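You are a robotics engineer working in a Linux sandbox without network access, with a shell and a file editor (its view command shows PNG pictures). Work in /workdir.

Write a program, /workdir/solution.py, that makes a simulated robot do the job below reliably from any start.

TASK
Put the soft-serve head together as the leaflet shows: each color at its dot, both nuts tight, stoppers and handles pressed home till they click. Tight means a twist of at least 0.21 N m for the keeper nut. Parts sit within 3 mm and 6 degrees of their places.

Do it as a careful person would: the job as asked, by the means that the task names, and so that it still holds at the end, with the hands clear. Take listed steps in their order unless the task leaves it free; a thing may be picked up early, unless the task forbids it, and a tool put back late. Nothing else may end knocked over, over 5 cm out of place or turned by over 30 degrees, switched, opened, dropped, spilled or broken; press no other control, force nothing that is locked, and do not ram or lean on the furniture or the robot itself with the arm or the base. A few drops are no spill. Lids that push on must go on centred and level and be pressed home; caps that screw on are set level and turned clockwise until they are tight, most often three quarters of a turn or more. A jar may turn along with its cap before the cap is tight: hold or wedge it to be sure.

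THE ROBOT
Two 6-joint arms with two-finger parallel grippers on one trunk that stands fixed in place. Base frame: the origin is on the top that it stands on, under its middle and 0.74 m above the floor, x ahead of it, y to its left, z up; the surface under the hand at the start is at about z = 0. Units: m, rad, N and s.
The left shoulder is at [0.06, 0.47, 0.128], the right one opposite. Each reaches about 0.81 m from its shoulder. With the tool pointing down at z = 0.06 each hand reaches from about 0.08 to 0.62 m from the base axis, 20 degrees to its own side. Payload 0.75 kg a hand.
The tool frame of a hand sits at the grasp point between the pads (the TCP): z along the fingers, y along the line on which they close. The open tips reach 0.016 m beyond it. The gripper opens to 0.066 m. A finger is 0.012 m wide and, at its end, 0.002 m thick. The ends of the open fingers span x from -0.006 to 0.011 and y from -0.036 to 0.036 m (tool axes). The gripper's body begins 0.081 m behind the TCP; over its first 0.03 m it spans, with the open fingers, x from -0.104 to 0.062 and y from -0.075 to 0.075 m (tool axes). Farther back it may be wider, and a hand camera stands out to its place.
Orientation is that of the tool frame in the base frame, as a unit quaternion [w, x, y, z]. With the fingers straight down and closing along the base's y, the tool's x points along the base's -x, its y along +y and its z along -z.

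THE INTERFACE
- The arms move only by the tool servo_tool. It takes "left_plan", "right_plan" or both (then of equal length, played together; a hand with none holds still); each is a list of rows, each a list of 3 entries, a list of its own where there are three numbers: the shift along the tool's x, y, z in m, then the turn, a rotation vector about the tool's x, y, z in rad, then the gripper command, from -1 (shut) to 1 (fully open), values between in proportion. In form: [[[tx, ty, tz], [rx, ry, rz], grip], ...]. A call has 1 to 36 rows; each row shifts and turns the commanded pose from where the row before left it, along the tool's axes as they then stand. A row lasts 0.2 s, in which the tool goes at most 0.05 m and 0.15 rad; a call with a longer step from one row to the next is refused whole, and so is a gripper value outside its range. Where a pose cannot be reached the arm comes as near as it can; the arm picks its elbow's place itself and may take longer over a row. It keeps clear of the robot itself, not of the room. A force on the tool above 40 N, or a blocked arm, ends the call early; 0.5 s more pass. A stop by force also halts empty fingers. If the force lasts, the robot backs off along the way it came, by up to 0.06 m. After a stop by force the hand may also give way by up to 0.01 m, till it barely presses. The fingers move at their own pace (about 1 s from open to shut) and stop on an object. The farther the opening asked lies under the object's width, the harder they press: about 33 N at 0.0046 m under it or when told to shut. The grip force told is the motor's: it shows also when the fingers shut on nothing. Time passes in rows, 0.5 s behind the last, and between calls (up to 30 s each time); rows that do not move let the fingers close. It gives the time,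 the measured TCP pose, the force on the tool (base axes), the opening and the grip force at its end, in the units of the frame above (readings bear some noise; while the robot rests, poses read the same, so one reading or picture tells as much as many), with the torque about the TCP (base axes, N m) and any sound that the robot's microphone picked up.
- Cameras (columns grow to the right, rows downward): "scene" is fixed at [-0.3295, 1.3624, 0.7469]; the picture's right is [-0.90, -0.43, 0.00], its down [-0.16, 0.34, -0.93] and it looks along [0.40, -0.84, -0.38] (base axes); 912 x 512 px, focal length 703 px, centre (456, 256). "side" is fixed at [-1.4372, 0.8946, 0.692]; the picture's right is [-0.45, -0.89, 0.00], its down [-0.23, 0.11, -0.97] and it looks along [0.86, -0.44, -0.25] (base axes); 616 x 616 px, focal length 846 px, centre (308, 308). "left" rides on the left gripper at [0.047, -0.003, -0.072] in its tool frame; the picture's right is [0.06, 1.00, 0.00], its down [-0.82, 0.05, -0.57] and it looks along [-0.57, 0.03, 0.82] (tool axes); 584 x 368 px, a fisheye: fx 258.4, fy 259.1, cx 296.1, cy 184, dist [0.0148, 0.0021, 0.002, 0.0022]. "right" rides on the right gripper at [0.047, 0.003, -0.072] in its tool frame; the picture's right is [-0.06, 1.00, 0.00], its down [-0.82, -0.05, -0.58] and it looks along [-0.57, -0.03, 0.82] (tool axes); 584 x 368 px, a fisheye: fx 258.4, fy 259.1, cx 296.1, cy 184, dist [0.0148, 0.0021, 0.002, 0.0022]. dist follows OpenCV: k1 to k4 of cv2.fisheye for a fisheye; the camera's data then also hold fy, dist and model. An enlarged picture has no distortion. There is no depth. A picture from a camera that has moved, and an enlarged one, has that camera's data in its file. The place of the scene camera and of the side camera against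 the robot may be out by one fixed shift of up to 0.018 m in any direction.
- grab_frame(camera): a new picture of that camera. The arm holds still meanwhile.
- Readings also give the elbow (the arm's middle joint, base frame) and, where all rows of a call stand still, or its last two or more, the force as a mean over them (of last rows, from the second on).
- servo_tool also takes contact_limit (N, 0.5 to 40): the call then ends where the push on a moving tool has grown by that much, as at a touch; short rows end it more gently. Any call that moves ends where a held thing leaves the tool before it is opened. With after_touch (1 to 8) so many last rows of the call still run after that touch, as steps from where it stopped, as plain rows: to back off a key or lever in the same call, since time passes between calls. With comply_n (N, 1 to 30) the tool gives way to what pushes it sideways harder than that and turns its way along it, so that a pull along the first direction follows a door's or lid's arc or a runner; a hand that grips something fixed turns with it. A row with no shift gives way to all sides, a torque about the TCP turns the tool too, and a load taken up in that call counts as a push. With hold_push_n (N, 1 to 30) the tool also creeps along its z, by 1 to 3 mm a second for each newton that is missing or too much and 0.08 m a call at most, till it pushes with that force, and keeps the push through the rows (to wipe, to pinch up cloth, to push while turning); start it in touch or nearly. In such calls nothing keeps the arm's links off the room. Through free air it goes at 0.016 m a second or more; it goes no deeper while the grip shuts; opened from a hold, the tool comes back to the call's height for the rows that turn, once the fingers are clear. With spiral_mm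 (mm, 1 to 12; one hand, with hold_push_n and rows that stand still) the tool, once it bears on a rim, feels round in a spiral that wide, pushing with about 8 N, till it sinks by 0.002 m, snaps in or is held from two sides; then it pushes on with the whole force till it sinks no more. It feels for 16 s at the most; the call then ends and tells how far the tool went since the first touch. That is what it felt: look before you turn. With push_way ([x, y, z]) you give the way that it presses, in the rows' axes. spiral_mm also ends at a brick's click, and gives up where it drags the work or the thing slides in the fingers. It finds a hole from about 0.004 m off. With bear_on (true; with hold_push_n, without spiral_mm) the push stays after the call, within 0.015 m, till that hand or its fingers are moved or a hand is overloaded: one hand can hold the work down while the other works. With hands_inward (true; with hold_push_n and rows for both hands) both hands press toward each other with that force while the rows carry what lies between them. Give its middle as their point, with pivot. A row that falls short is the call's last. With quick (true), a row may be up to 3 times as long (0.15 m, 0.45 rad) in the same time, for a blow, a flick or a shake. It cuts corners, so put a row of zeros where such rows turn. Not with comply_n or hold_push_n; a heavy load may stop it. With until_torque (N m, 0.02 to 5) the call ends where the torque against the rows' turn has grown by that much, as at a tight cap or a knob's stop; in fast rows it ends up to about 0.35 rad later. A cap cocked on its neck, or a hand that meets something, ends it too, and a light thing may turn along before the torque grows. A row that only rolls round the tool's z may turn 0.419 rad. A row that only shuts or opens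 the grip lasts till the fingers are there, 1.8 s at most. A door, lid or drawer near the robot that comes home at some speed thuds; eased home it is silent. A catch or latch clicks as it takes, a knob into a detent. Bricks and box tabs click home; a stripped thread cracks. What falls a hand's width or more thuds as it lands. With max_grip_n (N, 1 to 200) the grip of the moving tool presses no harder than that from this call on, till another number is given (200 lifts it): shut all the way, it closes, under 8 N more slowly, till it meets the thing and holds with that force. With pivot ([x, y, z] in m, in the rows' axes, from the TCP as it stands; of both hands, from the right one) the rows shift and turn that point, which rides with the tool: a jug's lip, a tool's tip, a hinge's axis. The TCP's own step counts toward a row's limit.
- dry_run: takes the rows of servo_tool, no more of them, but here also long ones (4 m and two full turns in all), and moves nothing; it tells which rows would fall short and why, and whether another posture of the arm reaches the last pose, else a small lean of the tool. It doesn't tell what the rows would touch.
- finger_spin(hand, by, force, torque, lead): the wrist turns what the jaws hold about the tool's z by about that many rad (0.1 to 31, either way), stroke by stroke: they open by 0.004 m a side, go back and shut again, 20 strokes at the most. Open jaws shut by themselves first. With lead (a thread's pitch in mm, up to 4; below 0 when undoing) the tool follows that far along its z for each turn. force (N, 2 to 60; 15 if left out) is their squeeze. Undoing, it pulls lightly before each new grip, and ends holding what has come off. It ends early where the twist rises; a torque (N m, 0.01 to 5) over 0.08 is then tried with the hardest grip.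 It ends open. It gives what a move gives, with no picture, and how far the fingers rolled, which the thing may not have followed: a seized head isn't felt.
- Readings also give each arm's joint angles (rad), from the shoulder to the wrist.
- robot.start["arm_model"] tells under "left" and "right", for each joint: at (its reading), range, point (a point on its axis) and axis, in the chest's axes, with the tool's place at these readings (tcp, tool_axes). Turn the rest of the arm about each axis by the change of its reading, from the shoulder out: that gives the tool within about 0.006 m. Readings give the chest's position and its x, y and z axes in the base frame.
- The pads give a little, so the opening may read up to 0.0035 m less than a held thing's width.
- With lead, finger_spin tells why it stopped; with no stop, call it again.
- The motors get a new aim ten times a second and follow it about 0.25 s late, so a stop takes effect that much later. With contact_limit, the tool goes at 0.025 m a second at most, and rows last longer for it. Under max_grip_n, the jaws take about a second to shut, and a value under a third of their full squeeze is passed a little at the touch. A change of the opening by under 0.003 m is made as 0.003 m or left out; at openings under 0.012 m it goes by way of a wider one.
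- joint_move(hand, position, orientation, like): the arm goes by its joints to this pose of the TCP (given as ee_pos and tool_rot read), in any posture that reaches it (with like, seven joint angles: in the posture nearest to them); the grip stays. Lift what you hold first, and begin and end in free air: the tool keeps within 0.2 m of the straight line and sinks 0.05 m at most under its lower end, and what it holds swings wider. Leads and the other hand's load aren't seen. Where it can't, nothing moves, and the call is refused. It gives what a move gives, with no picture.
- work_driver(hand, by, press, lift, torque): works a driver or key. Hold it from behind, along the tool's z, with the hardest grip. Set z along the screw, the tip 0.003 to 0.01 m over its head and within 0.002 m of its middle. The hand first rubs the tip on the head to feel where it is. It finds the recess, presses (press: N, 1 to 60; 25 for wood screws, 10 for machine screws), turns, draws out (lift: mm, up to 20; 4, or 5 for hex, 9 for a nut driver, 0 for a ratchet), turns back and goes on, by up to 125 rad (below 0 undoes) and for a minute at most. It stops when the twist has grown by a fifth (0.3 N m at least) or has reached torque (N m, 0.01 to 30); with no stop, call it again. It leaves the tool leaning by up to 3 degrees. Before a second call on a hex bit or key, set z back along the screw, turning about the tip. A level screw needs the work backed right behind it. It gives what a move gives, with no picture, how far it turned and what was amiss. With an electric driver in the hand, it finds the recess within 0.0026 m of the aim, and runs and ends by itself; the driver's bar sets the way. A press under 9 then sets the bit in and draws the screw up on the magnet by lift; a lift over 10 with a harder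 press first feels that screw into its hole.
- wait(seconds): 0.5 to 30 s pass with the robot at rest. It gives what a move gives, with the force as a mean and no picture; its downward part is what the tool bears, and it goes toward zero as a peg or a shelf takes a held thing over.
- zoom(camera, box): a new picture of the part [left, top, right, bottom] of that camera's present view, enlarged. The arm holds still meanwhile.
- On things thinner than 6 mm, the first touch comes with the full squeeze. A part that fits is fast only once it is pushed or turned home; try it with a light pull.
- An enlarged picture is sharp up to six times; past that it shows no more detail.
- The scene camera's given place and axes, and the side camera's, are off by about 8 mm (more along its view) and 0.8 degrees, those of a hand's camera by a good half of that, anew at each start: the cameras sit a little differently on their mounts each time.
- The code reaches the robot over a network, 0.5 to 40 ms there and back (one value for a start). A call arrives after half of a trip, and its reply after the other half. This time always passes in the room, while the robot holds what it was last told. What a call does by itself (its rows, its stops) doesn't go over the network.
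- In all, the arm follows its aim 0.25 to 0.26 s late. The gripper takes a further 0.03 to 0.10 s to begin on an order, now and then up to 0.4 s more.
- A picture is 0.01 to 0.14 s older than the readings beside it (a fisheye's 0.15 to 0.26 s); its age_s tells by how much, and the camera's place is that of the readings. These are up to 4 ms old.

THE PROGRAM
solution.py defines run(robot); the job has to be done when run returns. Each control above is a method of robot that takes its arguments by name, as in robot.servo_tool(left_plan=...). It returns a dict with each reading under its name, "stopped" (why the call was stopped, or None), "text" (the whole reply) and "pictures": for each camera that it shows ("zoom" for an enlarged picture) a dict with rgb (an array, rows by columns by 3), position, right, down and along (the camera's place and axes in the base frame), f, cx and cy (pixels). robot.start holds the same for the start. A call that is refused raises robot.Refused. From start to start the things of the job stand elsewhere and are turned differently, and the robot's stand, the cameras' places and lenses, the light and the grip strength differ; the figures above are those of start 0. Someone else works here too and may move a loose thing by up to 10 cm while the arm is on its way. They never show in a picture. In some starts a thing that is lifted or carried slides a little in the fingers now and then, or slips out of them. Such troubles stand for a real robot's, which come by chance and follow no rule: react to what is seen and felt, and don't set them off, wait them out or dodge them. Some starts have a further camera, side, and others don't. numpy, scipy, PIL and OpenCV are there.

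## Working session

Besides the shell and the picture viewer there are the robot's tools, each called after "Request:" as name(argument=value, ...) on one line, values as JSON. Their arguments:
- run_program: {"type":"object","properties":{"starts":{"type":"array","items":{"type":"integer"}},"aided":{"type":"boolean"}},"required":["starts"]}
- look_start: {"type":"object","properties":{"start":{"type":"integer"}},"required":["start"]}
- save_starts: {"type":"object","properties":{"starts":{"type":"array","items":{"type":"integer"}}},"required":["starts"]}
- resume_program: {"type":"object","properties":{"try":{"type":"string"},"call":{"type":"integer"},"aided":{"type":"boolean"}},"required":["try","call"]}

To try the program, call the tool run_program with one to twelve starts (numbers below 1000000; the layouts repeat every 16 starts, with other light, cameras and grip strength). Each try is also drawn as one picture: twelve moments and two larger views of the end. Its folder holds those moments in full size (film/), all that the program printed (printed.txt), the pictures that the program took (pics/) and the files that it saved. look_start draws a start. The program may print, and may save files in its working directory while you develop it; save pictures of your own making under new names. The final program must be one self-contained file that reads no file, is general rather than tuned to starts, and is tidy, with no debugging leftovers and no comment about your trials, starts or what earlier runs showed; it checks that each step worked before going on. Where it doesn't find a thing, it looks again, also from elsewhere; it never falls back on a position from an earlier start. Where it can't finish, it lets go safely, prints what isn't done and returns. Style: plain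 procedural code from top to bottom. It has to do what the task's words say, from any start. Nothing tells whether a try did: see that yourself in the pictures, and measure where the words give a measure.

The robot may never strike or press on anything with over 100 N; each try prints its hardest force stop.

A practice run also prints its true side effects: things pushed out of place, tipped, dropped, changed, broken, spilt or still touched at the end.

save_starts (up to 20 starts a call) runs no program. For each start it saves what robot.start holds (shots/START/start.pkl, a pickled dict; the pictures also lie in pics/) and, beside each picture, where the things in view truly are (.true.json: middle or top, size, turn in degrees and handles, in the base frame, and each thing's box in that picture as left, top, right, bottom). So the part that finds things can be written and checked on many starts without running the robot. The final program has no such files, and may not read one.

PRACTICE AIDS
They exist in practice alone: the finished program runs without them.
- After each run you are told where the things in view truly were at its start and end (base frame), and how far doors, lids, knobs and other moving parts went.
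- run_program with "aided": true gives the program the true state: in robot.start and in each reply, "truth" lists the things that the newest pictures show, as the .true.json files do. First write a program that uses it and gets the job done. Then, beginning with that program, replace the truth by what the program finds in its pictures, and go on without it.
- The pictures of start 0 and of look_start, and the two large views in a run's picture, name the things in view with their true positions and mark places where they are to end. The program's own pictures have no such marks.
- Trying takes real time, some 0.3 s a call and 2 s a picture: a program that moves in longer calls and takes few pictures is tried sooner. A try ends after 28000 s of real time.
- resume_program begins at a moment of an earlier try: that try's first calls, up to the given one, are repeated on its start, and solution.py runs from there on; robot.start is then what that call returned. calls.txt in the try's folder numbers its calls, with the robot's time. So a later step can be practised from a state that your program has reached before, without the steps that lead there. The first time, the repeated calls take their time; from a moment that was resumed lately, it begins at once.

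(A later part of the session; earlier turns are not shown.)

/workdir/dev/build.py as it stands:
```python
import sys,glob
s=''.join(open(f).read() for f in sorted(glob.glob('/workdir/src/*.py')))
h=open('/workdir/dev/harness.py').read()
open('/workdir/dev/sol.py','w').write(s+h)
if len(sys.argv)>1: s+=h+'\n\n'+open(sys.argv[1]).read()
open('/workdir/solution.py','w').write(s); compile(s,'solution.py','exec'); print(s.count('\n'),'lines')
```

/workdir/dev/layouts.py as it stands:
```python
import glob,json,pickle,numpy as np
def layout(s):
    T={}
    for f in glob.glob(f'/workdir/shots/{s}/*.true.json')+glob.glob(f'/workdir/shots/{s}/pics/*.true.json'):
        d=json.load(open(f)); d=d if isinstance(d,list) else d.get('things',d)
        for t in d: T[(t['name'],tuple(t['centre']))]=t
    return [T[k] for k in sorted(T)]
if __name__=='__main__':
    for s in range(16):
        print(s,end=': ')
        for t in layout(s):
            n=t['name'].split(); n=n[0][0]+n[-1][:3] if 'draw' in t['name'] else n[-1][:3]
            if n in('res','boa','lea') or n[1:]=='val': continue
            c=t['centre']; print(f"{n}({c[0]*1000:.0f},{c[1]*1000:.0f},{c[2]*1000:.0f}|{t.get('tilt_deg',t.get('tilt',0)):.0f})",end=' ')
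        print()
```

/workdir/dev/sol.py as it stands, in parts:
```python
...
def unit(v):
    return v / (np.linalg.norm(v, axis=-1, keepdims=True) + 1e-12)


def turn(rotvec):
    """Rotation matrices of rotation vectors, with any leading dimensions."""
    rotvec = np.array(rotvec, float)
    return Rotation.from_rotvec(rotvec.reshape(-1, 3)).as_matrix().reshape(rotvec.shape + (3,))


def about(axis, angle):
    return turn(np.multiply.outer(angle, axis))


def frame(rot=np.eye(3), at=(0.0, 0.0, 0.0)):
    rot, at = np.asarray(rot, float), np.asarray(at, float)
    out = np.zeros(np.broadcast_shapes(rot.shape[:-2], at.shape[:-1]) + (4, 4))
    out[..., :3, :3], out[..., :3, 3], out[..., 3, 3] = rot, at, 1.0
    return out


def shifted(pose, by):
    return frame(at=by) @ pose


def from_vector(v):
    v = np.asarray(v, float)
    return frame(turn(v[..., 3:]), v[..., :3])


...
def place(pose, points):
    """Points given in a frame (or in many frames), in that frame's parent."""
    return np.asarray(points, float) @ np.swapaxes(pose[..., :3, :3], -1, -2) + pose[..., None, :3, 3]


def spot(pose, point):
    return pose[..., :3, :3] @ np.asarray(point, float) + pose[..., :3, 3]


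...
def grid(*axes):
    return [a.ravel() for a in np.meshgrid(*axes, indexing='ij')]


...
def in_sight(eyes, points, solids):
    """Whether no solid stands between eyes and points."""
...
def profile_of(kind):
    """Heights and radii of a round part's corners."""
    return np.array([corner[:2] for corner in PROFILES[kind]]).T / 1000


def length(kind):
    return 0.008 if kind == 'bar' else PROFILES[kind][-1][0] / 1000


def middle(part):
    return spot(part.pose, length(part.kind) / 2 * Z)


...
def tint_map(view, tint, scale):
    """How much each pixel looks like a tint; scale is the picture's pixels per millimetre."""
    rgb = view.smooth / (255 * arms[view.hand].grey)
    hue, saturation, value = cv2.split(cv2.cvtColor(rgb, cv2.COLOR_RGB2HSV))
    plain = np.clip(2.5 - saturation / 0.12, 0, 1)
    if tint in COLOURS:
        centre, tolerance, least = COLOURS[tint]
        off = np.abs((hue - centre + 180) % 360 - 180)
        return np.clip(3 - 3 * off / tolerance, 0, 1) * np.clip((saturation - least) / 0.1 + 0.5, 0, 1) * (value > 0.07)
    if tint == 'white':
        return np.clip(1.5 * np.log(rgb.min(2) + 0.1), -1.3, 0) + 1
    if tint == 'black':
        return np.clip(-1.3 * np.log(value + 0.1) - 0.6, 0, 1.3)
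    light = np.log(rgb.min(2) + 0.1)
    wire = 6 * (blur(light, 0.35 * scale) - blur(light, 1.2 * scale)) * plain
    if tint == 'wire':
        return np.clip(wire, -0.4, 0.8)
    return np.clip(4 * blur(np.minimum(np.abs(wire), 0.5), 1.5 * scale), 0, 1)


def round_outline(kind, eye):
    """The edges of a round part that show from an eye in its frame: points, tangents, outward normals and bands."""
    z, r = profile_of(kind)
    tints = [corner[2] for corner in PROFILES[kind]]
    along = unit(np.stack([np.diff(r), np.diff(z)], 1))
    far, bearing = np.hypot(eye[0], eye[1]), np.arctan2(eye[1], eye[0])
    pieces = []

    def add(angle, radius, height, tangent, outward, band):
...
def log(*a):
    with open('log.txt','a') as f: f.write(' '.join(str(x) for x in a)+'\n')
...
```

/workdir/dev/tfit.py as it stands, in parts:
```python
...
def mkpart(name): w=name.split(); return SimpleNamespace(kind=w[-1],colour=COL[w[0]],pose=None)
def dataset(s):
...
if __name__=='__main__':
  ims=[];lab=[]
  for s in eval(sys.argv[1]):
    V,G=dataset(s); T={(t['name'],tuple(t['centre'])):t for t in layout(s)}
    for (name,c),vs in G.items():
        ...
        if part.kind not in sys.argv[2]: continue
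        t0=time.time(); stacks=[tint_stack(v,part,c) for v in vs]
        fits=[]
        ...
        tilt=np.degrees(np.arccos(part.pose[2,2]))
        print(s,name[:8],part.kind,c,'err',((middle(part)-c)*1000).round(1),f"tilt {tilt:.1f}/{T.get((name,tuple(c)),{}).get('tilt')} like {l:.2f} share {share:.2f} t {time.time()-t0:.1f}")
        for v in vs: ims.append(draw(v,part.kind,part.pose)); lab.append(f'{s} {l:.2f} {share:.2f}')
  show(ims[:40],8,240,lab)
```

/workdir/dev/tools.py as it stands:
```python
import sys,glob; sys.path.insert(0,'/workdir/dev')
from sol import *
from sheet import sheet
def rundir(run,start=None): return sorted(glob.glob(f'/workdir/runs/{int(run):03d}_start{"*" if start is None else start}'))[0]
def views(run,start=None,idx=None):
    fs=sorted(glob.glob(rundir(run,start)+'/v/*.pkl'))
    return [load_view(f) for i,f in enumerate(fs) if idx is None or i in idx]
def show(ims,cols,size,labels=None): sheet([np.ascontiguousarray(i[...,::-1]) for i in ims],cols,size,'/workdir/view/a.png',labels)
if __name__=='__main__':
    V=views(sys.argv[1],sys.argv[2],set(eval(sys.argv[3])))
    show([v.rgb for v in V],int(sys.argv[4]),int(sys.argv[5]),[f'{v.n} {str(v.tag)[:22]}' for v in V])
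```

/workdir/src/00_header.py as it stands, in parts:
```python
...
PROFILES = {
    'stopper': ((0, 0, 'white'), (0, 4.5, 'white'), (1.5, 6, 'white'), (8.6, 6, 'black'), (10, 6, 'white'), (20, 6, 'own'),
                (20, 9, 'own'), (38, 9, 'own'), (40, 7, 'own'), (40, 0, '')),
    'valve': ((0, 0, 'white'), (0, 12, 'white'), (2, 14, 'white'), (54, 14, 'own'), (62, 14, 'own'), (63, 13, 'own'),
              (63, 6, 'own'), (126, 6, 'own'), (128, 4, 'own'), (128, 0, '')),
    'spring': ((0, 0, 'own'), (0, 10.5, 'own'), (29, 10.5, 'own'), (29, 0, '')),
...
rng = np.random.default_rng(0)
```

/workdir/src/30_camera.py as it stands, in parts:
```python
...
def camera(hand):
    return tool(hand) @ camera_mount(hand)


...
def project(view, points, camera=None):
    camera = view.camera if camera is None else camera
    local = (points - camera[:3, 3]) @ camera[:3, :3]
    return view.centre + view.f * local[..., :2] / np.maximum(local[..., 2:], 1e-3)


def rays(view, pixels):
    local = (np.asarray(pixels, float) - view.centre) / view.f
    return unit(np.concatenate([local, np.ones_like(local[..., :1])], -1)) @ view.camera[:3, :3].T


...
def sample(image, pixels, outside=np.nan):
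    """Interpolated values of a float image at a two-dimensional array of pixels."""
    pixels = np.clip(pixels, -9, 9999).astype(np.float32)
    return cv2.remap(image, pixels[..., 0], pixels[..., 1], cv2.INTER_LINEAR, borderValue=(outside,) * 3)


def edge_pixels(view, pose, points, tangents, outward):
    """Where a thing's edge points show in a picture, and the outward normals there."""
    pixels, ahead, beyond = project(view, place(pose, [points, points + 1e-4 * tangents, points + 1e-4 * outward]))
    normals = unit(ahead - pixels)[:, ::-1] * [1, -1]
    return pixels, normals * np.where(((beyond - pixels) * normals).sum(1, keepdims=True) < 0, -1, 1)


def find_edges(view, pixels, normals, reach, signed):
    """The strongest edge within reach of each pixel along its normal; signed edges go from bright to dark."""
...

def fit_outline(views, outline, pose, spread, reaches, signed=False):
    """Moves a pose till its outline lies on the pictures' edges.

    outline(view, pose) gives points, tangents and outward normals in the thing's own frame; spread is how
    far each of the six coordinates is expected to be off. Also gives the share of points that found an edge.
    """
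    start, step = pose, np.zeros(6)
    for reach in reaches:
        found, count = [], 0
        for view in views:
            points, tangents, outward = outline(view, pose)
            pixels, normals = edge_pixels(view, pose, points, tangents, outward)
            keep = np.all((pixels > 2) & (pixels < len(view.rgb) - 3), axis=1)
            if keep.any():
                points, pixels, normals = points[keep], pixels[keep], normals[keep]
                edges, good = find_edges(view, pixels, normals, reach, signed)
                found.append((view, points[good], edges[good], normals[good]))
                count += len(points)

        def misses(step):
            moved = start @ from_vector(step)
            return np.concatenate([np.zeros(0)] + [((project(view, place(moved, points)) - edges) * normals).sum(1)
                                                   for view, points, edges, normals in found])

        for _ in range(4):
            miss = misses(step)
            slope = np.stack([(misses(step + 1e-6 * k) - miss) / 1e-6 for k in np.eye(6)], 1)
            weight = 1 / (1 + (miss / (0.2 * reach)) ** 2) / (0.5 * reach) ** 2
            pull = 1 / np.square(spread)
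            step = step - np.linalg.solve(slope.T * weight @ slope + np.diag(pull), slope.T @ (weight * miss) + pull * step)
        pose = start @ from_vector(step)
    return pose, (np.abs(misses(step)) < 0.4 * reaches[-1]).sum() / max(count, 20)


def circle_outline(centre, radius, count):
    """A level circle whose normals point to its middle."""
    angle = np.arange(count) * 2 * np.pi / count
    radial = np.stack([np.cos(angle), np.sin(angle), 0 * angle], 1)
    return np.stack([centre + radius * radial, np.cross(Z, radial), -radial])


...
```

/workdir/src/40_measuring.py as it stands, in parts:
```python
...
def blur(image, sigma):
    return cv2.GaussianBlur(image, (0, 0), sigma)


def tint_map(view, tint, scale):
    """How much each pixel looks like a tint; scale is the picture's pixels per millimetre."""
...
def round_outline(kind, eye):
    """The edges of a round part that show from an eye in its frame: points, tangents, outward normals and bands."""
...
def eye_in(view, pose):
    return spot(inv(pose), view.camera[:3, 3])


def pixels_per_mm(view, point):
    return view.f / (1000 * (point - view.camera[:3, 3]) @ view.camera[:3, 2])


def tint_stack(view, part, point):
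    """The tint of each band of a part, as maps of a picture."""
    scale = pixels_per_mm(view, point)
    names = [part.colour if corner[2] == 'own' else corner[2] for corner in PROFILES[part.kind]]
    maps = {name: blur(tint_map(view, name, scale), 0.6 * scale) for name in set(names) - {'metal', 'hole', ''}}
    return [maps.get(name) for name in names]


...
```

View /workdir/view/a.png

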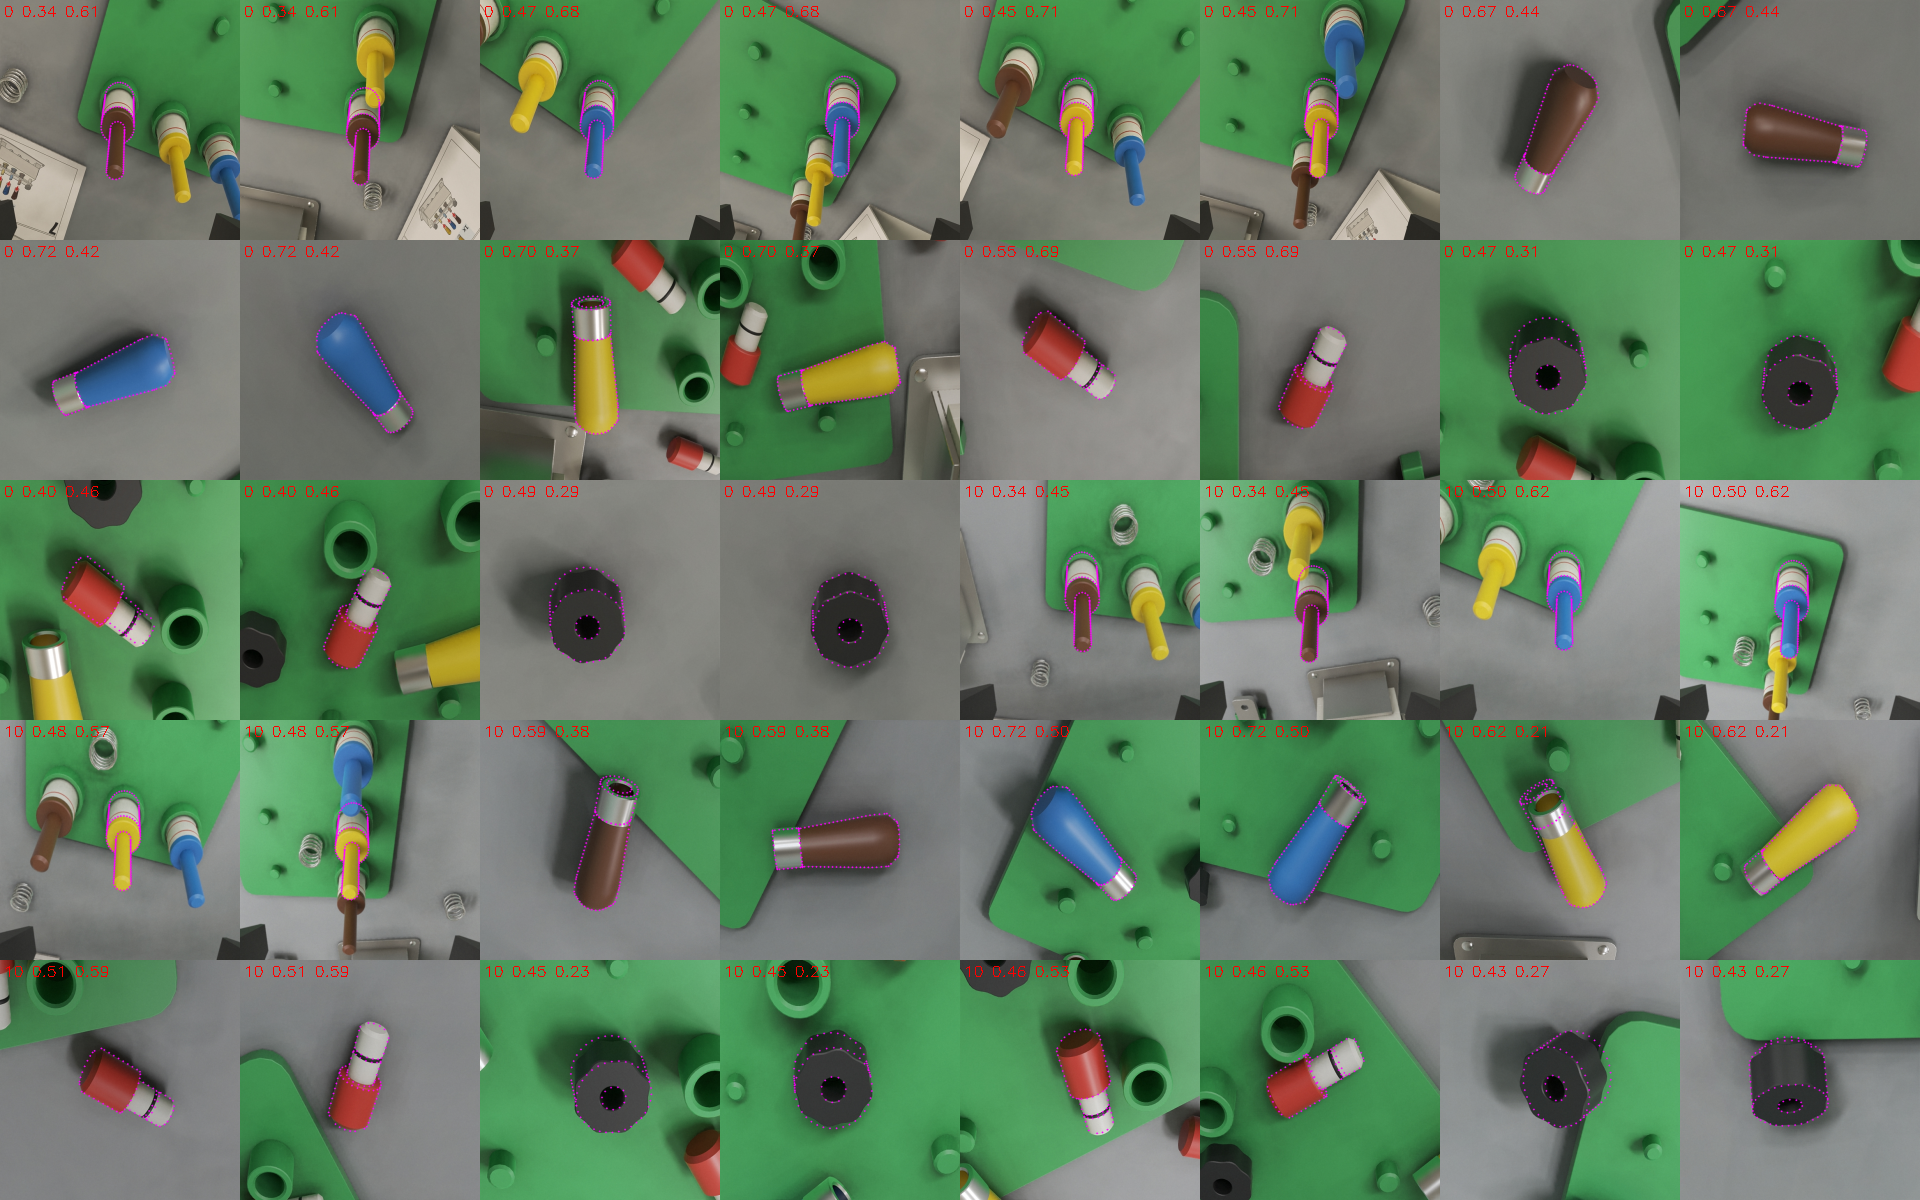

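```bash
cd /workdir; python3 - <<'E'
p='/workdir/src/30_camera.py'; s=open(p).read()
a=s.index('def fit_outline('); b=s.index('def circle_outline')
s=s[:a]+'''def fit_outline(views, outline, pose, spread, reaches, signed=False):
    """Moves a pose till its outline lies on the pictures' edges. Also gives the share of points that found an edge.

    outline(view, pose) gives points, tangents and outward normals in the thing's own frame, and spread is how far
    each of the six coordinates may be off. Every picture but the last may be out by a fraction of a millimetre.
    """
    slack = [0.5 * pixels_per_mm(view, pose[:3, 3]) for view in views[:-1]] + [1e-3]
    start, pull = pose, 1 / np.square(np.r_[spread, np.repeat(slack, 2)])
    step = np.zeros(len(pull))
    for reach in reaches:
        found, count = [], 0
        for k, view in enumerate(views):
            points, tangents, outward = outline(view, pose)
            pixels, normals = edge_pixels(view, pose, points, tangents, outward)
            keep = np.all((pixels > 2) & (pixels < len(view.rgb) - 3), axis=1)
            if keep.any():
                edges, good = find_edges(view, pixels[keep] + step[6 + 2 * k:8 + 2 * k], normals[keep], reach, signed)
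                found.append((k, points[keep][good], edges[good], normals[keep][good]))
                count += keep.sum()

        def misses(step):
            moved = start @ from_vector(step[:6])
            return np.concatenate([np.zeros(0)] + [
                ((project(views[k], place(moved, points)) + step[6 + 2 * k:8 + 2 * k] - edges) * normals).sum(1)
                for k, points, edges, normals in found])

        for _ in range(4):
            miss = misses(step)
            slope = np.stack([(misses(step + 1e-6 * way) - miss) / 1e-6 for way in np.eye(len(step))], 1)
            weight = 1 / (1 + (miss / (0.2 * reach)) ** 2) / (0.5 * reach) ** 2
            step = step - np.linalg.solve(slope.T * weight @ slope + np.diag(pull), slope.T @ (weight * miss) + pull * step)
        pose = start @ from_vector(step[:6])
    return pose, (np.abs(misses(step)) < 0.4 * reaches[-1]).sum() / max(count, 20)


'''+s[b:]
s=s.replace('''def rays(view''','''def pixels_per_mm(view, point):
    return view.f / (1000 * max((point - view.camera[:3, 3]) @ view.camera[:3, 2], 0.03))


def rays(view''')
open(p,'w').write(s)
p='/workdir/src/40_measuring.py'; s=open(p).read()
a=s.index('def pixels_per_mm('); b=s.index('def tint_stack')
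s=s[:a]+s[b:]
a=s.index('def tint_stack')
s=s[:a]+'''def helix():
    """The middle line of a spring's wire."""
    turns = np.linspace(0, 5, 120)
    height = np.interp(turns, [0, 0.75, 4.25, 5], [0.0014, 0.003, 0.026, 0.0276])
    return np.stack([0.0097 * np.cos(2 * np.pi * turns), 0.0097 * np.sin(2 * np.pi * turns), height], 1)


def outline_likeness(views, part, near, around=()):
    """A function that tells how well the tints on either side of a part's outline suit a pose, for many shifts of it."""
    names = [part.colour if corner[2] == 'own' else corner[2] for corner in PROFILES[part.kind]]
    scales = [pixels_per_mm(view, near) for view in views]
    tints = [{name: blur(tint_map(view, name, scale), 0.6 * scale) for name in set(names) - {'metal', 'hole', ''}}
             for view, scale in zip(views, scales)]

    def likeness(pose, shifts):
        total, centre = np.zeros(len(shifts)), spot(pose, length(part.kind) / 2 * Z)
        for view, scale, maps in zip(views, scales, tints):
            points, tangents, outward, bands = round_outline(part.kind, eye_in(view, pose))
            pixels, normals = edge_pixels(view, pose, points, tangents, outward)
            pixels = pixels + (project(view, centre + shifts) - project(view, centre))[:, None]
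            used = np.isin(np.take(names, bands), list(maps)) & in_sight(view.camera[:3, 3], place(pose, points), around)
            for name in set(np.take(names, bands[used])):
                mine = used & (np.take(names, bands) == name)
                inside, outside = (sample(maps[name], pixels[:, mine] + way * scale * normals[mine]) for way in (-1.3, 1.3))
                total += np.nan_to_num(np.clip(inside - outside, -0.2, 0.6) + 0.15 * inside).sum(1) / max(used.sum(), 20)
        return total / len(views)
    return likeness


def wire_likeness(views, near):
    """The same for a spring, from the bright line along its wire."""
    maps = [tint_map(view, 'wire', pixels_per_mm(view, near)) for view in views]

    def likeness(pose, shifts):
        points = place(pose, helix()) + shifts[:, None]
        return np.mean([sample(wire, project(view, points), 0.0).mean(1) for view, wire in zip(views, maps)], 0)
    return likeness


def climb(likeness, kind, pose, reach, swing, rounds=4, tries=10):
    """Tries random shifts and turns about the part's middle, ever smaller; gives the best likeness and its pose."""
    half = frame(at=length(kind) / 2 * Z)
    best = (-np.inf, pose)
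    for size in 0.6 ** np.arange(rounds):
        for rotvec in np.vstack([np.zeros(3), size * rng.normal(size=(tries, 3)) * swing]):
            turned = best[1] @ half @ frame(turn(rotvec)) @ inv(half)
            shifts = np.vstack([np.zeros(3), size * reach * rng.normal(size=(60, 3))])
            scores = likeness(turned, shifts)
            if scores.max() > best[0]:
                best = (scores.max(), shifted(turned, shifts[scores.argmax()]))
    return best


def resting_poses(kind):
    """The ways a round part can rest on a level top, each with its middle over the origin."""
    z, r = profile_of(kind)
    half = length(kind) / 2
    poses = [frame()] + [frame(about(X, np.pi), 2 * half * Z)] * (kind in ('nut', 'stopper', 'handle'))
    tilts = {'nut': (0.5, np.pi / 2), 'handle': (1.52,), 'spring': (0.3, np.pi / 2)}.get(kind, (np.pi / 2,))
    for tilt, yaw in zip(*grid(tilts, np.arange(0, 2 * np.pi, np.pi / 10))):
        rot = about(Z, yaw) @ about(Y, tilt)
        poses.append(frame(rot, -half * rot[:, 2] * [1, 1, 0] - np.min(z * np.cos(tilt) - r * np.sin(tilt)) * Z))
    return poses


def best_first(found):
    return sorted(found, key=lambda item: -item[0])


def rough_poses(likeness, kind, near):
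    """Resting poses near a place on the table or a board, the best likeness first."""
    found = []
    for pose in resting_poses(kind):
        pose = shifted(pose, [near[0], near[1], 0.003])
        for reach, count, heights in ((0.014, 8, (-0.003, 0.005)), (0.003, 5, (-0.002, 0, 0.002))):
            shifts = np.stack(grid(*[np.linspace(-reach, reach, count)] * 2, heights), 1)
            scores = likeness(pose, shifts)
            pose = shifted(pose, shifts[scores.argmax()])
        found.append((scores.max(), pose))
    return [pose for _, pose in best_first(found)]


def fit_round(views, kind, pose, spread, reaches, around=()):
    """Fits a round part's outline, turning it about its middle; spread is in m and rad, the reaches in mm."""
    half = length(kind) / 2 * Z

    def outline(view, centred):
        points, tangents, outward, _ = round_outline(kind, eye_in(view, centred) + half)
        seen = in_sight(view.camera[:3, 3], place(centred, points - half), around)
        return points[seen] - half, tangents[seen], outward[seen]

    scale = np.mean([pixels_per_mm(view, spot(pose, half)) for view in views])
    centred, share = fit_outline(views, outline, pose @ frame(at=half), [spread[0]] * 3 + [spread[1]] * 2 + [1e-4],
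                                 [max(1.5, round(2 * reach * scale) / 2) for reach in reaches])
    return centred @ frame(at=-half), share


def fit_spring(likeness, poses):
    """Fits the wire to rough poses of a spring, in which its turn about its own axis is unknown."""
    shifts = np.stack(grid(*[np.linspace(-0.0036, 0.0036, 7)] * 2, (-0.0015, 0, 0.0015)), 1)
    found = []
    for pose in poses:
        for spin in np.arange(0, 2 * np.pi, np.pi / 4):
            scores = likeness(pose @ frame(about(Z, spin)), shifts)
            found.append((scores.max(), shifted(pose @ frame(about(Z, spin)), shifts[scores.argmax()])))
    found = [climb(likeness, 'spring', pose, 0.001, [0.07, 0.07, 0.3]) for _, pose in best_first(found)[:8]]
    return climb(likeness, 'spring', best_first(found)[0][1], 0.0005, [0.03, 0.03, 0.2])


def measure_round(views, part, near, around=()):
    """The likeness and pose of a round part that rests near a place."""
    likeness = outline_likeness(views, part, near)
    poses = rough_poses(likeness, part.kind, near)
    if part.kind == 'spring':
        return fit_spring(wire_likeness(views, near), poses[:24])
    found = []
    for pose in poses[:4]:
        pose = climb(likeness, part.kind, pose, 0.002, [0.12, 0.12, 0])[1]
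        pose, share = fit_round(views, part.kind, pose, (0.004, 0.15), (2, 1.5, 1, 0.6, 0.5), around)
        found.append((likeness(pose, np.zeros((1, 3)))[0] + 0.3 * share, pose))
    return best_first(found)[0]
'''
open(p,'w').write(s)
p='/workdir/dev/tfit.py'; s=open(p).read()
a=s.index("        t0=time.time()"); b=s.index("        tilt=")
s=s[:a]+"        t0=time.time(); l,part.pose=measure_round(vs,part,c); share=0\n"+s[b:]
s=s.replace("        print(s,name[:8]","        E.append((middle(part)-c)*1000)\n        if sys.argv[3:] or abs(tilt-T.get((name,tuple(c)),{}).get('tilt',tilt))>2.5 and abs(180-tilt-T.get((name,tuple(c)),{}).get('tilt',tilt))>2.5 or abs(E[-1][2])>1.5: print(s,name[:8]")
s=s.replace("    V,G=dataset(s);","    E=[];V,G=dataset(s);").replace("        for v in vs: ims","        L.setdefault(part.kind+part.colour,[]).append(l)\n        for v in vs: ims").replace("  ims=[];lab=[]","  ims=[];lab=[];L={}")
s=s.replace("  show(ims[:40]","    if E: print(s,'mean',np.mean(E,0).round(1),'std',np.std(E,0).round(1))\n  for k in L: print(k,np.percentile(L[k],[0,50,100]))\n  show(ims[:40]")
open(p,'w').write(s)
E
python3 dev/build.py; cd dev; python3 tfit.py "(0,3,6,8,10,11,13)" spring v
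```

```text
767 lines
0 return s spring [0.074 0.112 0.015] err [ 2.1 -0.7  0.1] tilt 1.2/0 like 0.36 share 0.00 t 0.8
0 return s spring [0.466 0.158 0.015] err [ 2.9 -0.3  1.4] tilt 2.4/0 like 0.43 share 0.00 t 0.5
0 return s spring [0.24  0.253 0.015] err [ 3.1 -0.2 -0.2] tilt 1.0/0 like 0.36 share 0.00 t 0.8
0 mean [ 2.7 -0.4  0.4] std [0.4 0.2 0.7]
3 return s spring [0.289 0.412 0.015] err [-7.4  2.3 -0.6] tilt 0.8/0 like 0.37 share 0.00 t 0.8
3 return s spring [0.249 0.07  0.015] err [-7.   2.8 -0.3] tilt 1.0/0 like 0.39 share 0.00 t 0.8
3 return s spring [ 0.282 -0.072  0.017] err [-6.4  2.3  3.2] tilt 24.3/15 like 0.36 share 0.00 t 0.8
3 mean [-6.9  2.4  0.8] std [0.4 0.2 1.8]
6 return s spring [0.405 0.203 0.015] err [-1.4  2.1 -0.5] tilt 1.4/0 like 0.41 share 0.00 t 0.8
6 return s spring [0.247 0.244 0.011] err [-1.6  1.1 -0.4] tilt 90.3/90 like 0.27 share 0.00 t 0.8
6 mean [-1.5  1.6 -0.5] std [0.1 0.5 0.1]
8 return s spring [0.342 0.11  0.015] err [-1.3  2.6 -2. ] tilt 1.7/0 like 0.40 share 0.00 t 0.8
8 return s spring [0.214 0.031 0.011] err [-1.9  1.7  1.2] tilt 88.8/90 like 0.37 share 0.00 t 0.9
8 return s spring [ 0.067 -0.102  0.015] err [ 1.3  0.7 -0.7] tilt 1.1/0 like 0.36 share 0.00 t 0.9
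8 mean [-0.6  1.7 -0.5] std [1.4 0.8 1.3]
10 return s spring [0.233 0.22  0.023] err [-6.8  1.4 -1.5] tilt 0.8/0 like 0.58 share 0.00 t 0.8
10 return s spring [0.39  0.137 0.015] err [-7.1  1.5 -1.5] tilt 1.4/0 like 0.46 share 0.00 t 0.9
10 return s spring [ 0.211 -0.061  0.011] err [ 3.4 -3.   8.1] tilt 83.7/90 like 0.26 share 0.00 t 0.9
10 mean [-3.5 -0.   1.7] std [4.9 2.1 4.5]
11 return s spring [0.267 0.163 0.011] err [-0.8  4.   1.1] tilt 90.0/90 like 0.23 share 0.00 t 0.9
11 return s spring [0.421 0.047 0.015] err [-0.   5.8  0.1] tilt 0.7/0 like 0.57 share 0.00 t 0.8
11 return s spring [0.162 0.272 0.011] err [-3.2  4.4  1.2] tilt 89.3/90 like 0.30 share 0.00 t 1.1
11 mean [-1.3  4.7  0.8] std [1.3 0.8 0.5]
13 return s spring [0.328 0.454 0.011] err [-3.5  0.5 -0.5] tilt 89.5/90 like 0.36 share 0.00 t 0.9
13 return s spring [0.27  0.174 0.011] err [-2.   0.4  0.2] tilt 89.3/90 like 0.30 share 0.00 t 0.8
13 return s spring [0.176 0.224 0.015] err [-2.3  0.2 -1.3] tilt 0.6/0 like 0.33 share 0.00 t 0.8
13 mean [-2.6  0.3 -0.6] std [0.6 0.1 0.6]
springcoil [0.2291 0.361  0.5806]
```

View /workdir/view/a.png

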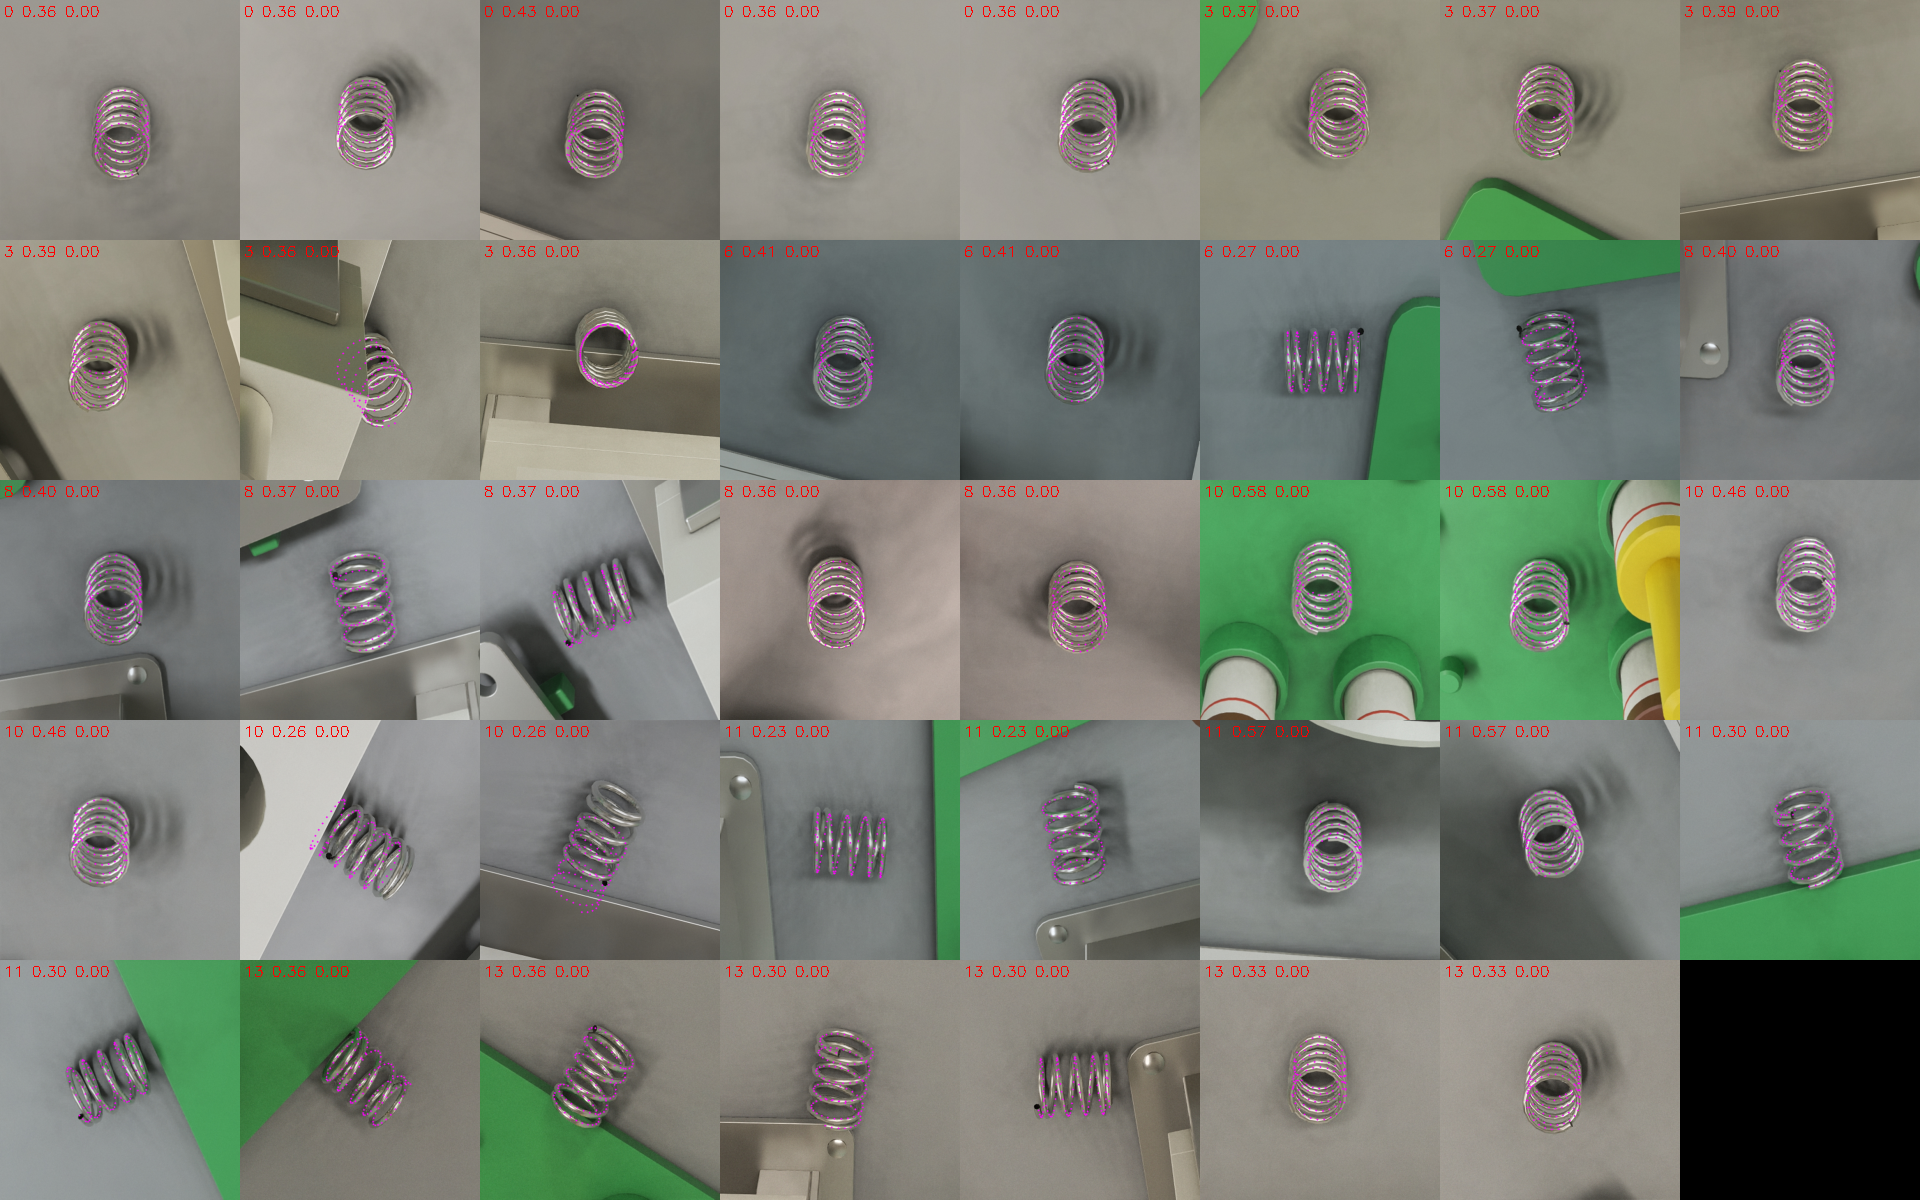

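```bash
cd /workdir; python3 - <<'E'
p='/workdir/src/40_measuring.py'; s=open(p).read()
a=s.index("    light = np.log(rgb.min(2) + 0.1)"); b=s.index('def round_outline')
s=s[:a]+'''    disc = cv2.getStructuringElement(cv2.MORPH_ELLIPSE, (2 * int(1.3 * scale + 1) + 1,) * 2)
    wire = np.minimum(3 * cv2.morphologyEx(np.log(rgb.min(2) + 0.1), cv2.MORPH_TOPHAT, disc), 1) * plain
    if tint == 'wire':
        return blur(wire, 0.3 * scale) - 0.6 * blur(wire, 2 * scale)
    return np.minimum(4 * blur(wire, 1.5 * scale), 1)


'''+s[b:]
s=s.replace('''    return climb(likeness, 'spring', best_first(found)[0][1], 0.0005''','''    found += [climb(likeness, 'spring', best_first(found)[0][1] @ frame(about(Z, 2 * np.pi * part), 0.0066 * part * Z), 0.001, [0.07, 0.07, 0.3])
              for part in (-1, -0.5, -0.25, 0.25, 0.5, 1)]
    return climb(likeness, 'spring', best_first(found)[0][1], 0.0005''')
open(p,'w').write(s)
E
python3 dev/build.py; cd dev; cat > thelix.py <<'E'
from tfit import *
import sol
from scipy.optimize import minimize
D=[]
for s in (0,6,8,11,13,12,15):
    V,G=dataset(s)
    for (name,c),vs in G.items():
        if 'spring' in name and len(vs)==2:
            l,p=measure_round(vs,mkpart(name),np.array(c)); D.append([wire_likeness(vs,np.array(c)),p])
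def mk(x):
    def helix():
        n=x[0]; t=np.linspace(-n/2,n/2,120); h=.0145+np.interp(t,[-n/2,-n/2+x[1],n/2-x[1],n/2],[-x[2]/1e3,-x[3]/1e3,x[3]/1e3,x[2]/1e3]); a=2*np.pi*(t+2.5)
        return np.stack([x[4]/1e3*np.cos(a),x[4]/1e3*np.sin(a),h],1)
    return helix
x=np.array([5,.75,13.1,11.5,9.7]); z=np.zeros((1,3))
for it in range(5):
    def f(x): sol.helix=mk(np.r_[5,x[1:]]); return -np.mean([l(p,z)[0] for l,p in D])
    r=minimize(f,x,method='Nelder-Mead',options=dict(maxfev=200)); x=r.x; f(x); print(x,r.fun)
    for d in D: d[1]=climb(d[0],'spring',d[1],.0005,[.03,.03,.3],5,12)[1]
E
python3 thelix.py;  python3 tfit.py "(0,3,6,8,10,11,13)" spring
```

```text
769 lines
[ 5.3825  0.9813 13.228  10.9679  9.781 ] -0.36504510045051575
[ 5.5963  0.9768 13.2754 11.0553  9.7742] -0.3731577396392822
[ 5.7597  0.9774 13.2802 11.0596  9.7729] -0.3734787702560425
[ 5.7644  0.9775 13.2802 11.0593  9.7729] -0.373672217130661
[ 5.8525  0.9796 13.284  11.0504  9.7715] -0.3737817406654358
0 return s spring [0.466 0.158 0.015] err [ 0.1 -1.3  7.2] tilt 1.8/0 like 0.42 share 0.00 t 0.6
0 mean [ 1.8 -0.8  2.4] std [1.3 0.4 3.4]
3 mean [-7.1  2.3 -0.3] std [0.2 0.4 0.7]
6 mean [-1.5  1.5 -0.8] std [0.2 0.5 0. ]
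8 mean [-0.5  2.2 -0.4] std [1.3 1.  0.3]
10 mean [-6.5  0.8 -0.9] std [0.7 0.8 0.5]
11 mean [-1.2  4.8  0.5] std [1.4 0.7 0.5]
13 mean [-2.6  0.3 -0.7] std [0.8 0.3 0.2]
springcoil [0.2716 0.341  0.4734]
```

```bash
cd /workdir; python3 - <<'E'
p='/workdir/src/40_measuring.py'; s=open(p).read()
s=s.replace("[0, 0.75, 4.25, 5], [0.0014, 0.003, 0.026, 0.0276]","[0, 1, 4, 5], [0.0012, 0.00345, 0.02555, 0.0278]").replace("0.0097 * np.cos","0.0098 * np.cos").replace("0.0097 * np.sin","0.0098 * np.sin")
s=s.replace("0.0066 * part","0.0074 * part")
open(p,'w').write(s)
E
python3 dev/build.py; cd dev; cat > tprof.py <<'E'
from tfit import *
import collections
R=collections.defaultdict(list)
for s in (0,1,2,3,5,8,11,12,13,14,15):
    V,G=dataset(s)
    for (name,c),vs in G.items():
        part=mkpart(name)
        if part.kind not in sys.argv[1] or len(vs)<2: continue
        l,p=measure_round(vs,part,np.array(c))
        for v in vs:
            q,sh=fit_round([v],part.kind,p,(.0005,.01),(.8,.5,.5))
            P,T,O,B=round_outline(part.kind,eye_in(v,q)); px,n=edge_pixels(v,q,P,T,O); sc=pixels_per_mm(v,q[:3,3])
            e,good=find_edges(v,px,n,max(1.5,round(sc*.8*2)/2),False); off=((e-px)*n).sum(1)
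            rad=unit(P*[1,1,0]); dr=((project(v,place(q,P+1e-3*rad))-px)*n).sum(1); dz=((project(v,place(q,P+1e-3*Z))-px)*n).sum(1)
            for i in range(len(P)):
                rim=abs(T[i,2])<1e-6
                key=(part.kind,'rim',round(P[i,2]*1e3,1),round(np.hypot(*P[i,:2])*1e3,1)) if rim else (part.kind,'side',int(P[i,2]*1e3//8*8),int(B[i]))
                R[key].append((good[i],off[i]/sc,dr[i]/sc,dz[i]/sc))
for k in sorted(R):
    a=np.array(R[k]); g=a[a[:,0]>0]
    if len(g)<10: print(k,len(a),'few'); continue
    A=g[:,2:] if k[1]=='rim' else g[:,2:3]; w=np.ones(len(g))
    for _ in range(10):
        x=np.linalg.solve(A.T*w@A+.3*np.eye(A.shape[1]),A.T@(w*g[:,1])); r=g[:,1]-A@x; w=1/(1+(r/.1)**2)
    print(k,len(a),f'found {len(g)/len(a):.2f} dr,dz',x.round(2),f'mad {np.median(abs(r)):.2f}')
E
python3 tprof.py stopper,handle & python3 tprof.py nut,valve > /tmp/b.txt; wait; cat /tmp/b.txt
```

```text
769 lines
('handle', 'rim', np.float64(0.0), np.float64(6.3)) 288 found 0.63 dr,dz [-0.5   0.38] mad 0.24
('handle', 'rim', np.float64(0.0), np.float64(9.7)) 992 found 0.75 dr,dz [0.07 0.05] mad 0.16
('handle', 'rim', np.float64(14.0), np.float64(9.4)) 738 found 0.95 dr,dz [0.06 0.15] mad 0.16
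('handle', 'rim', np.float64(14.0), np.float64(9.7)) 858 found 0.96 dr,dz [-0.15  0.2 ] mad 0.18
('handle', 'rim', np.float64(54.0), np.float64(13.0)) 52 found 0.90 dr,dz [-0.    0.01] mad 0.05
('handle', 'rim', np.float64(62.0), np.float64(13.0)) 198 found 0.94 dr,dz [-0.06  0.06] mad 0.06
('handle', 'rim', np.float64(67.0), np.float64(9.0)) 566 found 0.92 dr,dz [ 0.1  -0.08] mad 0.05
('handle', 'side', 0, 2) 360 found 0.75 dr,dz [0.03] mad 0.14
('handle', 'side', 8, 2) 360 found 0.87 dr,dz [0.07] mad 0.17
('handle', 'side', 8, 4) 120 found 0.94 dr,dz [0.08] mad 0.18
('handle', 'side', 16, 4) 360 found 0.95 dr,dz [0.03] mad 0.12
('handle', 'side', 24, 4) 480 found 0.94 dr,dz [0.06] mad 0.09
('handle', 'side', 32, 4) 480 found 0.94 dr,dz [0.11] mad 0.10
('handle', 'side', 40, 4) 360 found 0.94 dr,dz [0.15] mad 0.08
('handle', 'side', 48, 4) 360 found 0.94 dr,dz [0.15] mad 0.07
('handle', 'side', 48, 5) 120 found 0.93 dr,dz [-0.01] mad 0.05
('handle', 'side', 56, 5) 240 found 0.93 dr,dz [-0.01] mad 0.04
('handle', 'side', 56, 6) 116 found 0.97 dr,dz [-0.02] mad 0.06
('handle', 'side', 64, 6) 116 found 0.96 dr,dz [-0.05] mad 0.07
('stopper', 'rim', np.float64(0.0), np.float64(4.5)) 172 found 0.91 dr,dz [ 0.12 -0.  ] mad 0.11
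('stopper', 'rim', np.float64(1.5), np.float64(6.0)) 77 found 0.71 dr,dz [0.04 0.06] mad 0.05
('stopper', 'rim', np.float64(8.6), np.float64(6.0)) 297 found 0.95 dr,dz [-0.04  0.59] mad 0.12
('stopper', 'rim', np.float64(10.0), np.float64(6.0)) 297 found 0.88 dr,dz [-0.24  0.44] mad 0.31
('stopper', 'rim', np.float64(20.0), np.float64(6.0)) 189 found 0.92 dr,dz [ 0.05 -0.08] mad 0.10
('stopper', 'rim', np.float64(20.0), np.float64(9.0)) 608 found 0.86 dr,dz [-0.15 -0.01] mad 0.12
('stopper', 'rim', np.float64(38.0), np.float64(9.0)) 148 found 0.97 dr,dz [-0.01 -0.1 ] mad 0.08
('stopper', 'rim', np.float64(40.0), np.float64(7.0)) 286 found 0.99 dr,dz [-0.09 -0.  ] mad 0.06
('stopper', 'side', 0, 2) 252 found 0.92 dr,dz [0.03] mad 0.02
('stopper', 'side', 8, 4) 162 found 0.96 dr,dz [0.03] mad 0.03
('stopper', 'side', 16, 4) 138 found 0.96 dr,dz [0.03] mad 0.02
('stopper', 'side', 16, 6) 176 found 0.92 dr,dz [-0.01] mad 0.04
('stopper', 'side', 24, 6) 264 found 0.94 dr,dz [0.] mad 0.02
('stopper', 'side', 32, 6) 264 found 0.94 dr,dz [-0.01] mad 0.03
('nut', 'rim', np.float64(0.0), np.float64(9.5)) 63 found 0.71 dr,dz [-0.06 -0.06] mad 0.34
('nut', 'rim', np.float64(4.0), np.float64(13.5)) 736 found 0.59 dr,dz [-0.04  0.07] mad 0.25
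('nut', 'rim', np.float64(20.0), np.float64(4.3)) 473 found 0.73 dr,dz [ 0.05 -0.09] mad 0.08
('nut', 'rim', np.float64(20.0), np.float64(13.5)) 1522 found 0.70 dr,dz [-0.06  0.02] mad 0.34
('nut', 'side', 0, 2) 2 few
('nut', 'side', 0, 4) 176 found 0.85 dr,dz [0.] mad 0.14
('nut', 'side', 8, 4) 264 found 0.80 dr,dz [0.09] mad 0.16
('nut', 'side', 16, 4) 176 found 0.84 dr,dz [0.01] mad 0.24
('valve', 'rim', np.float64(2.0), np.float64(14.0)) 1054 found 0.48 dr,dz [0.05 0.45] mad 0.41
('valve', 'rim', np.float64(54.0), np.float64(14.0)) 1054 found 0.94 dr,dz [-0.04  0.1 ] mad 0.16
('valve', 'rim', np.float64(62.0), np.float64(14.0)) 868 found 0.97 dr,dz [-0.04 -0.76] mad 0.12
('valve', 'rim', np.float64(63.0), np.float64(6.0)) 558 found 0.53 dr,dz [ 0.18 -0.56] mad 0.14
('valve', 'rim', np.float64(126.0), np.float64(6.0)) 496 found 0.96 dr,dz [-0.  0.] mad 0.04
('valve', 'rim', np.float64(128.0), np.float64(4.0)) 1 few
('valve', 'side', 0, 2) 372 found 0.60 dr,dz [-0.29] mad 0.41
('valve', 'side', 8, 2) 372 found 0.95 dr,dz [-0.12] mad 0.13
('valve', 'side', 16, 2) 496 found 0.96 dr,dz [0.03] mad 0.08
('valve', 'side', 24, 2) 372 found 0.97 dr,dz [0.09] mad 0.06
('valve', 'side', 32, 2) 496 found 0.99 dr,dz [0.06] mad 0.09
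('valve', 'side', 40, 2) 372 found 0.97 dr,dz [0.02] mad 0.14
('valve', 'side', 48, 2) 372 found 0.98 dr,dz [0.12] mad 0.14
('valve', 'side', 48, 3) 124 found 0.99 dr,dz [-0.05] mad 0.07
('valve', 'side', 56, 3) 248 found 0.98 dr,dz [-0.01] mad 0.06
('valve', 'side', 64, 6) 496 found 0.75 dr,dz [0.1] mad 0.07
('valve', 'side', 72, 6) 496 found 0.74 dr,dz [0.11] mad 0.08
('valve', 'side', 80, 6) 372 found 0.83 dr,dz [0.09] mad 0.14
('valve', 'side', 88, 6) 496 found 0.98 dr,dz [0.01] mad 0.12
('valve', 'side', 96, 6) 372 found 0.98 dr,dz [-0.04] mad 0.12
('valve', 'side', 104, 6) 496 found 0.98 dr,dz [-0.05] mad 0.11
('valve', 'side', 112, 6) 372 found 0.98 dr,dz [-0.07] mad 0.09
('valve', 'side', 120, 6) 372 found 0.98 dr,dz [-0.04] mad 0.08
```

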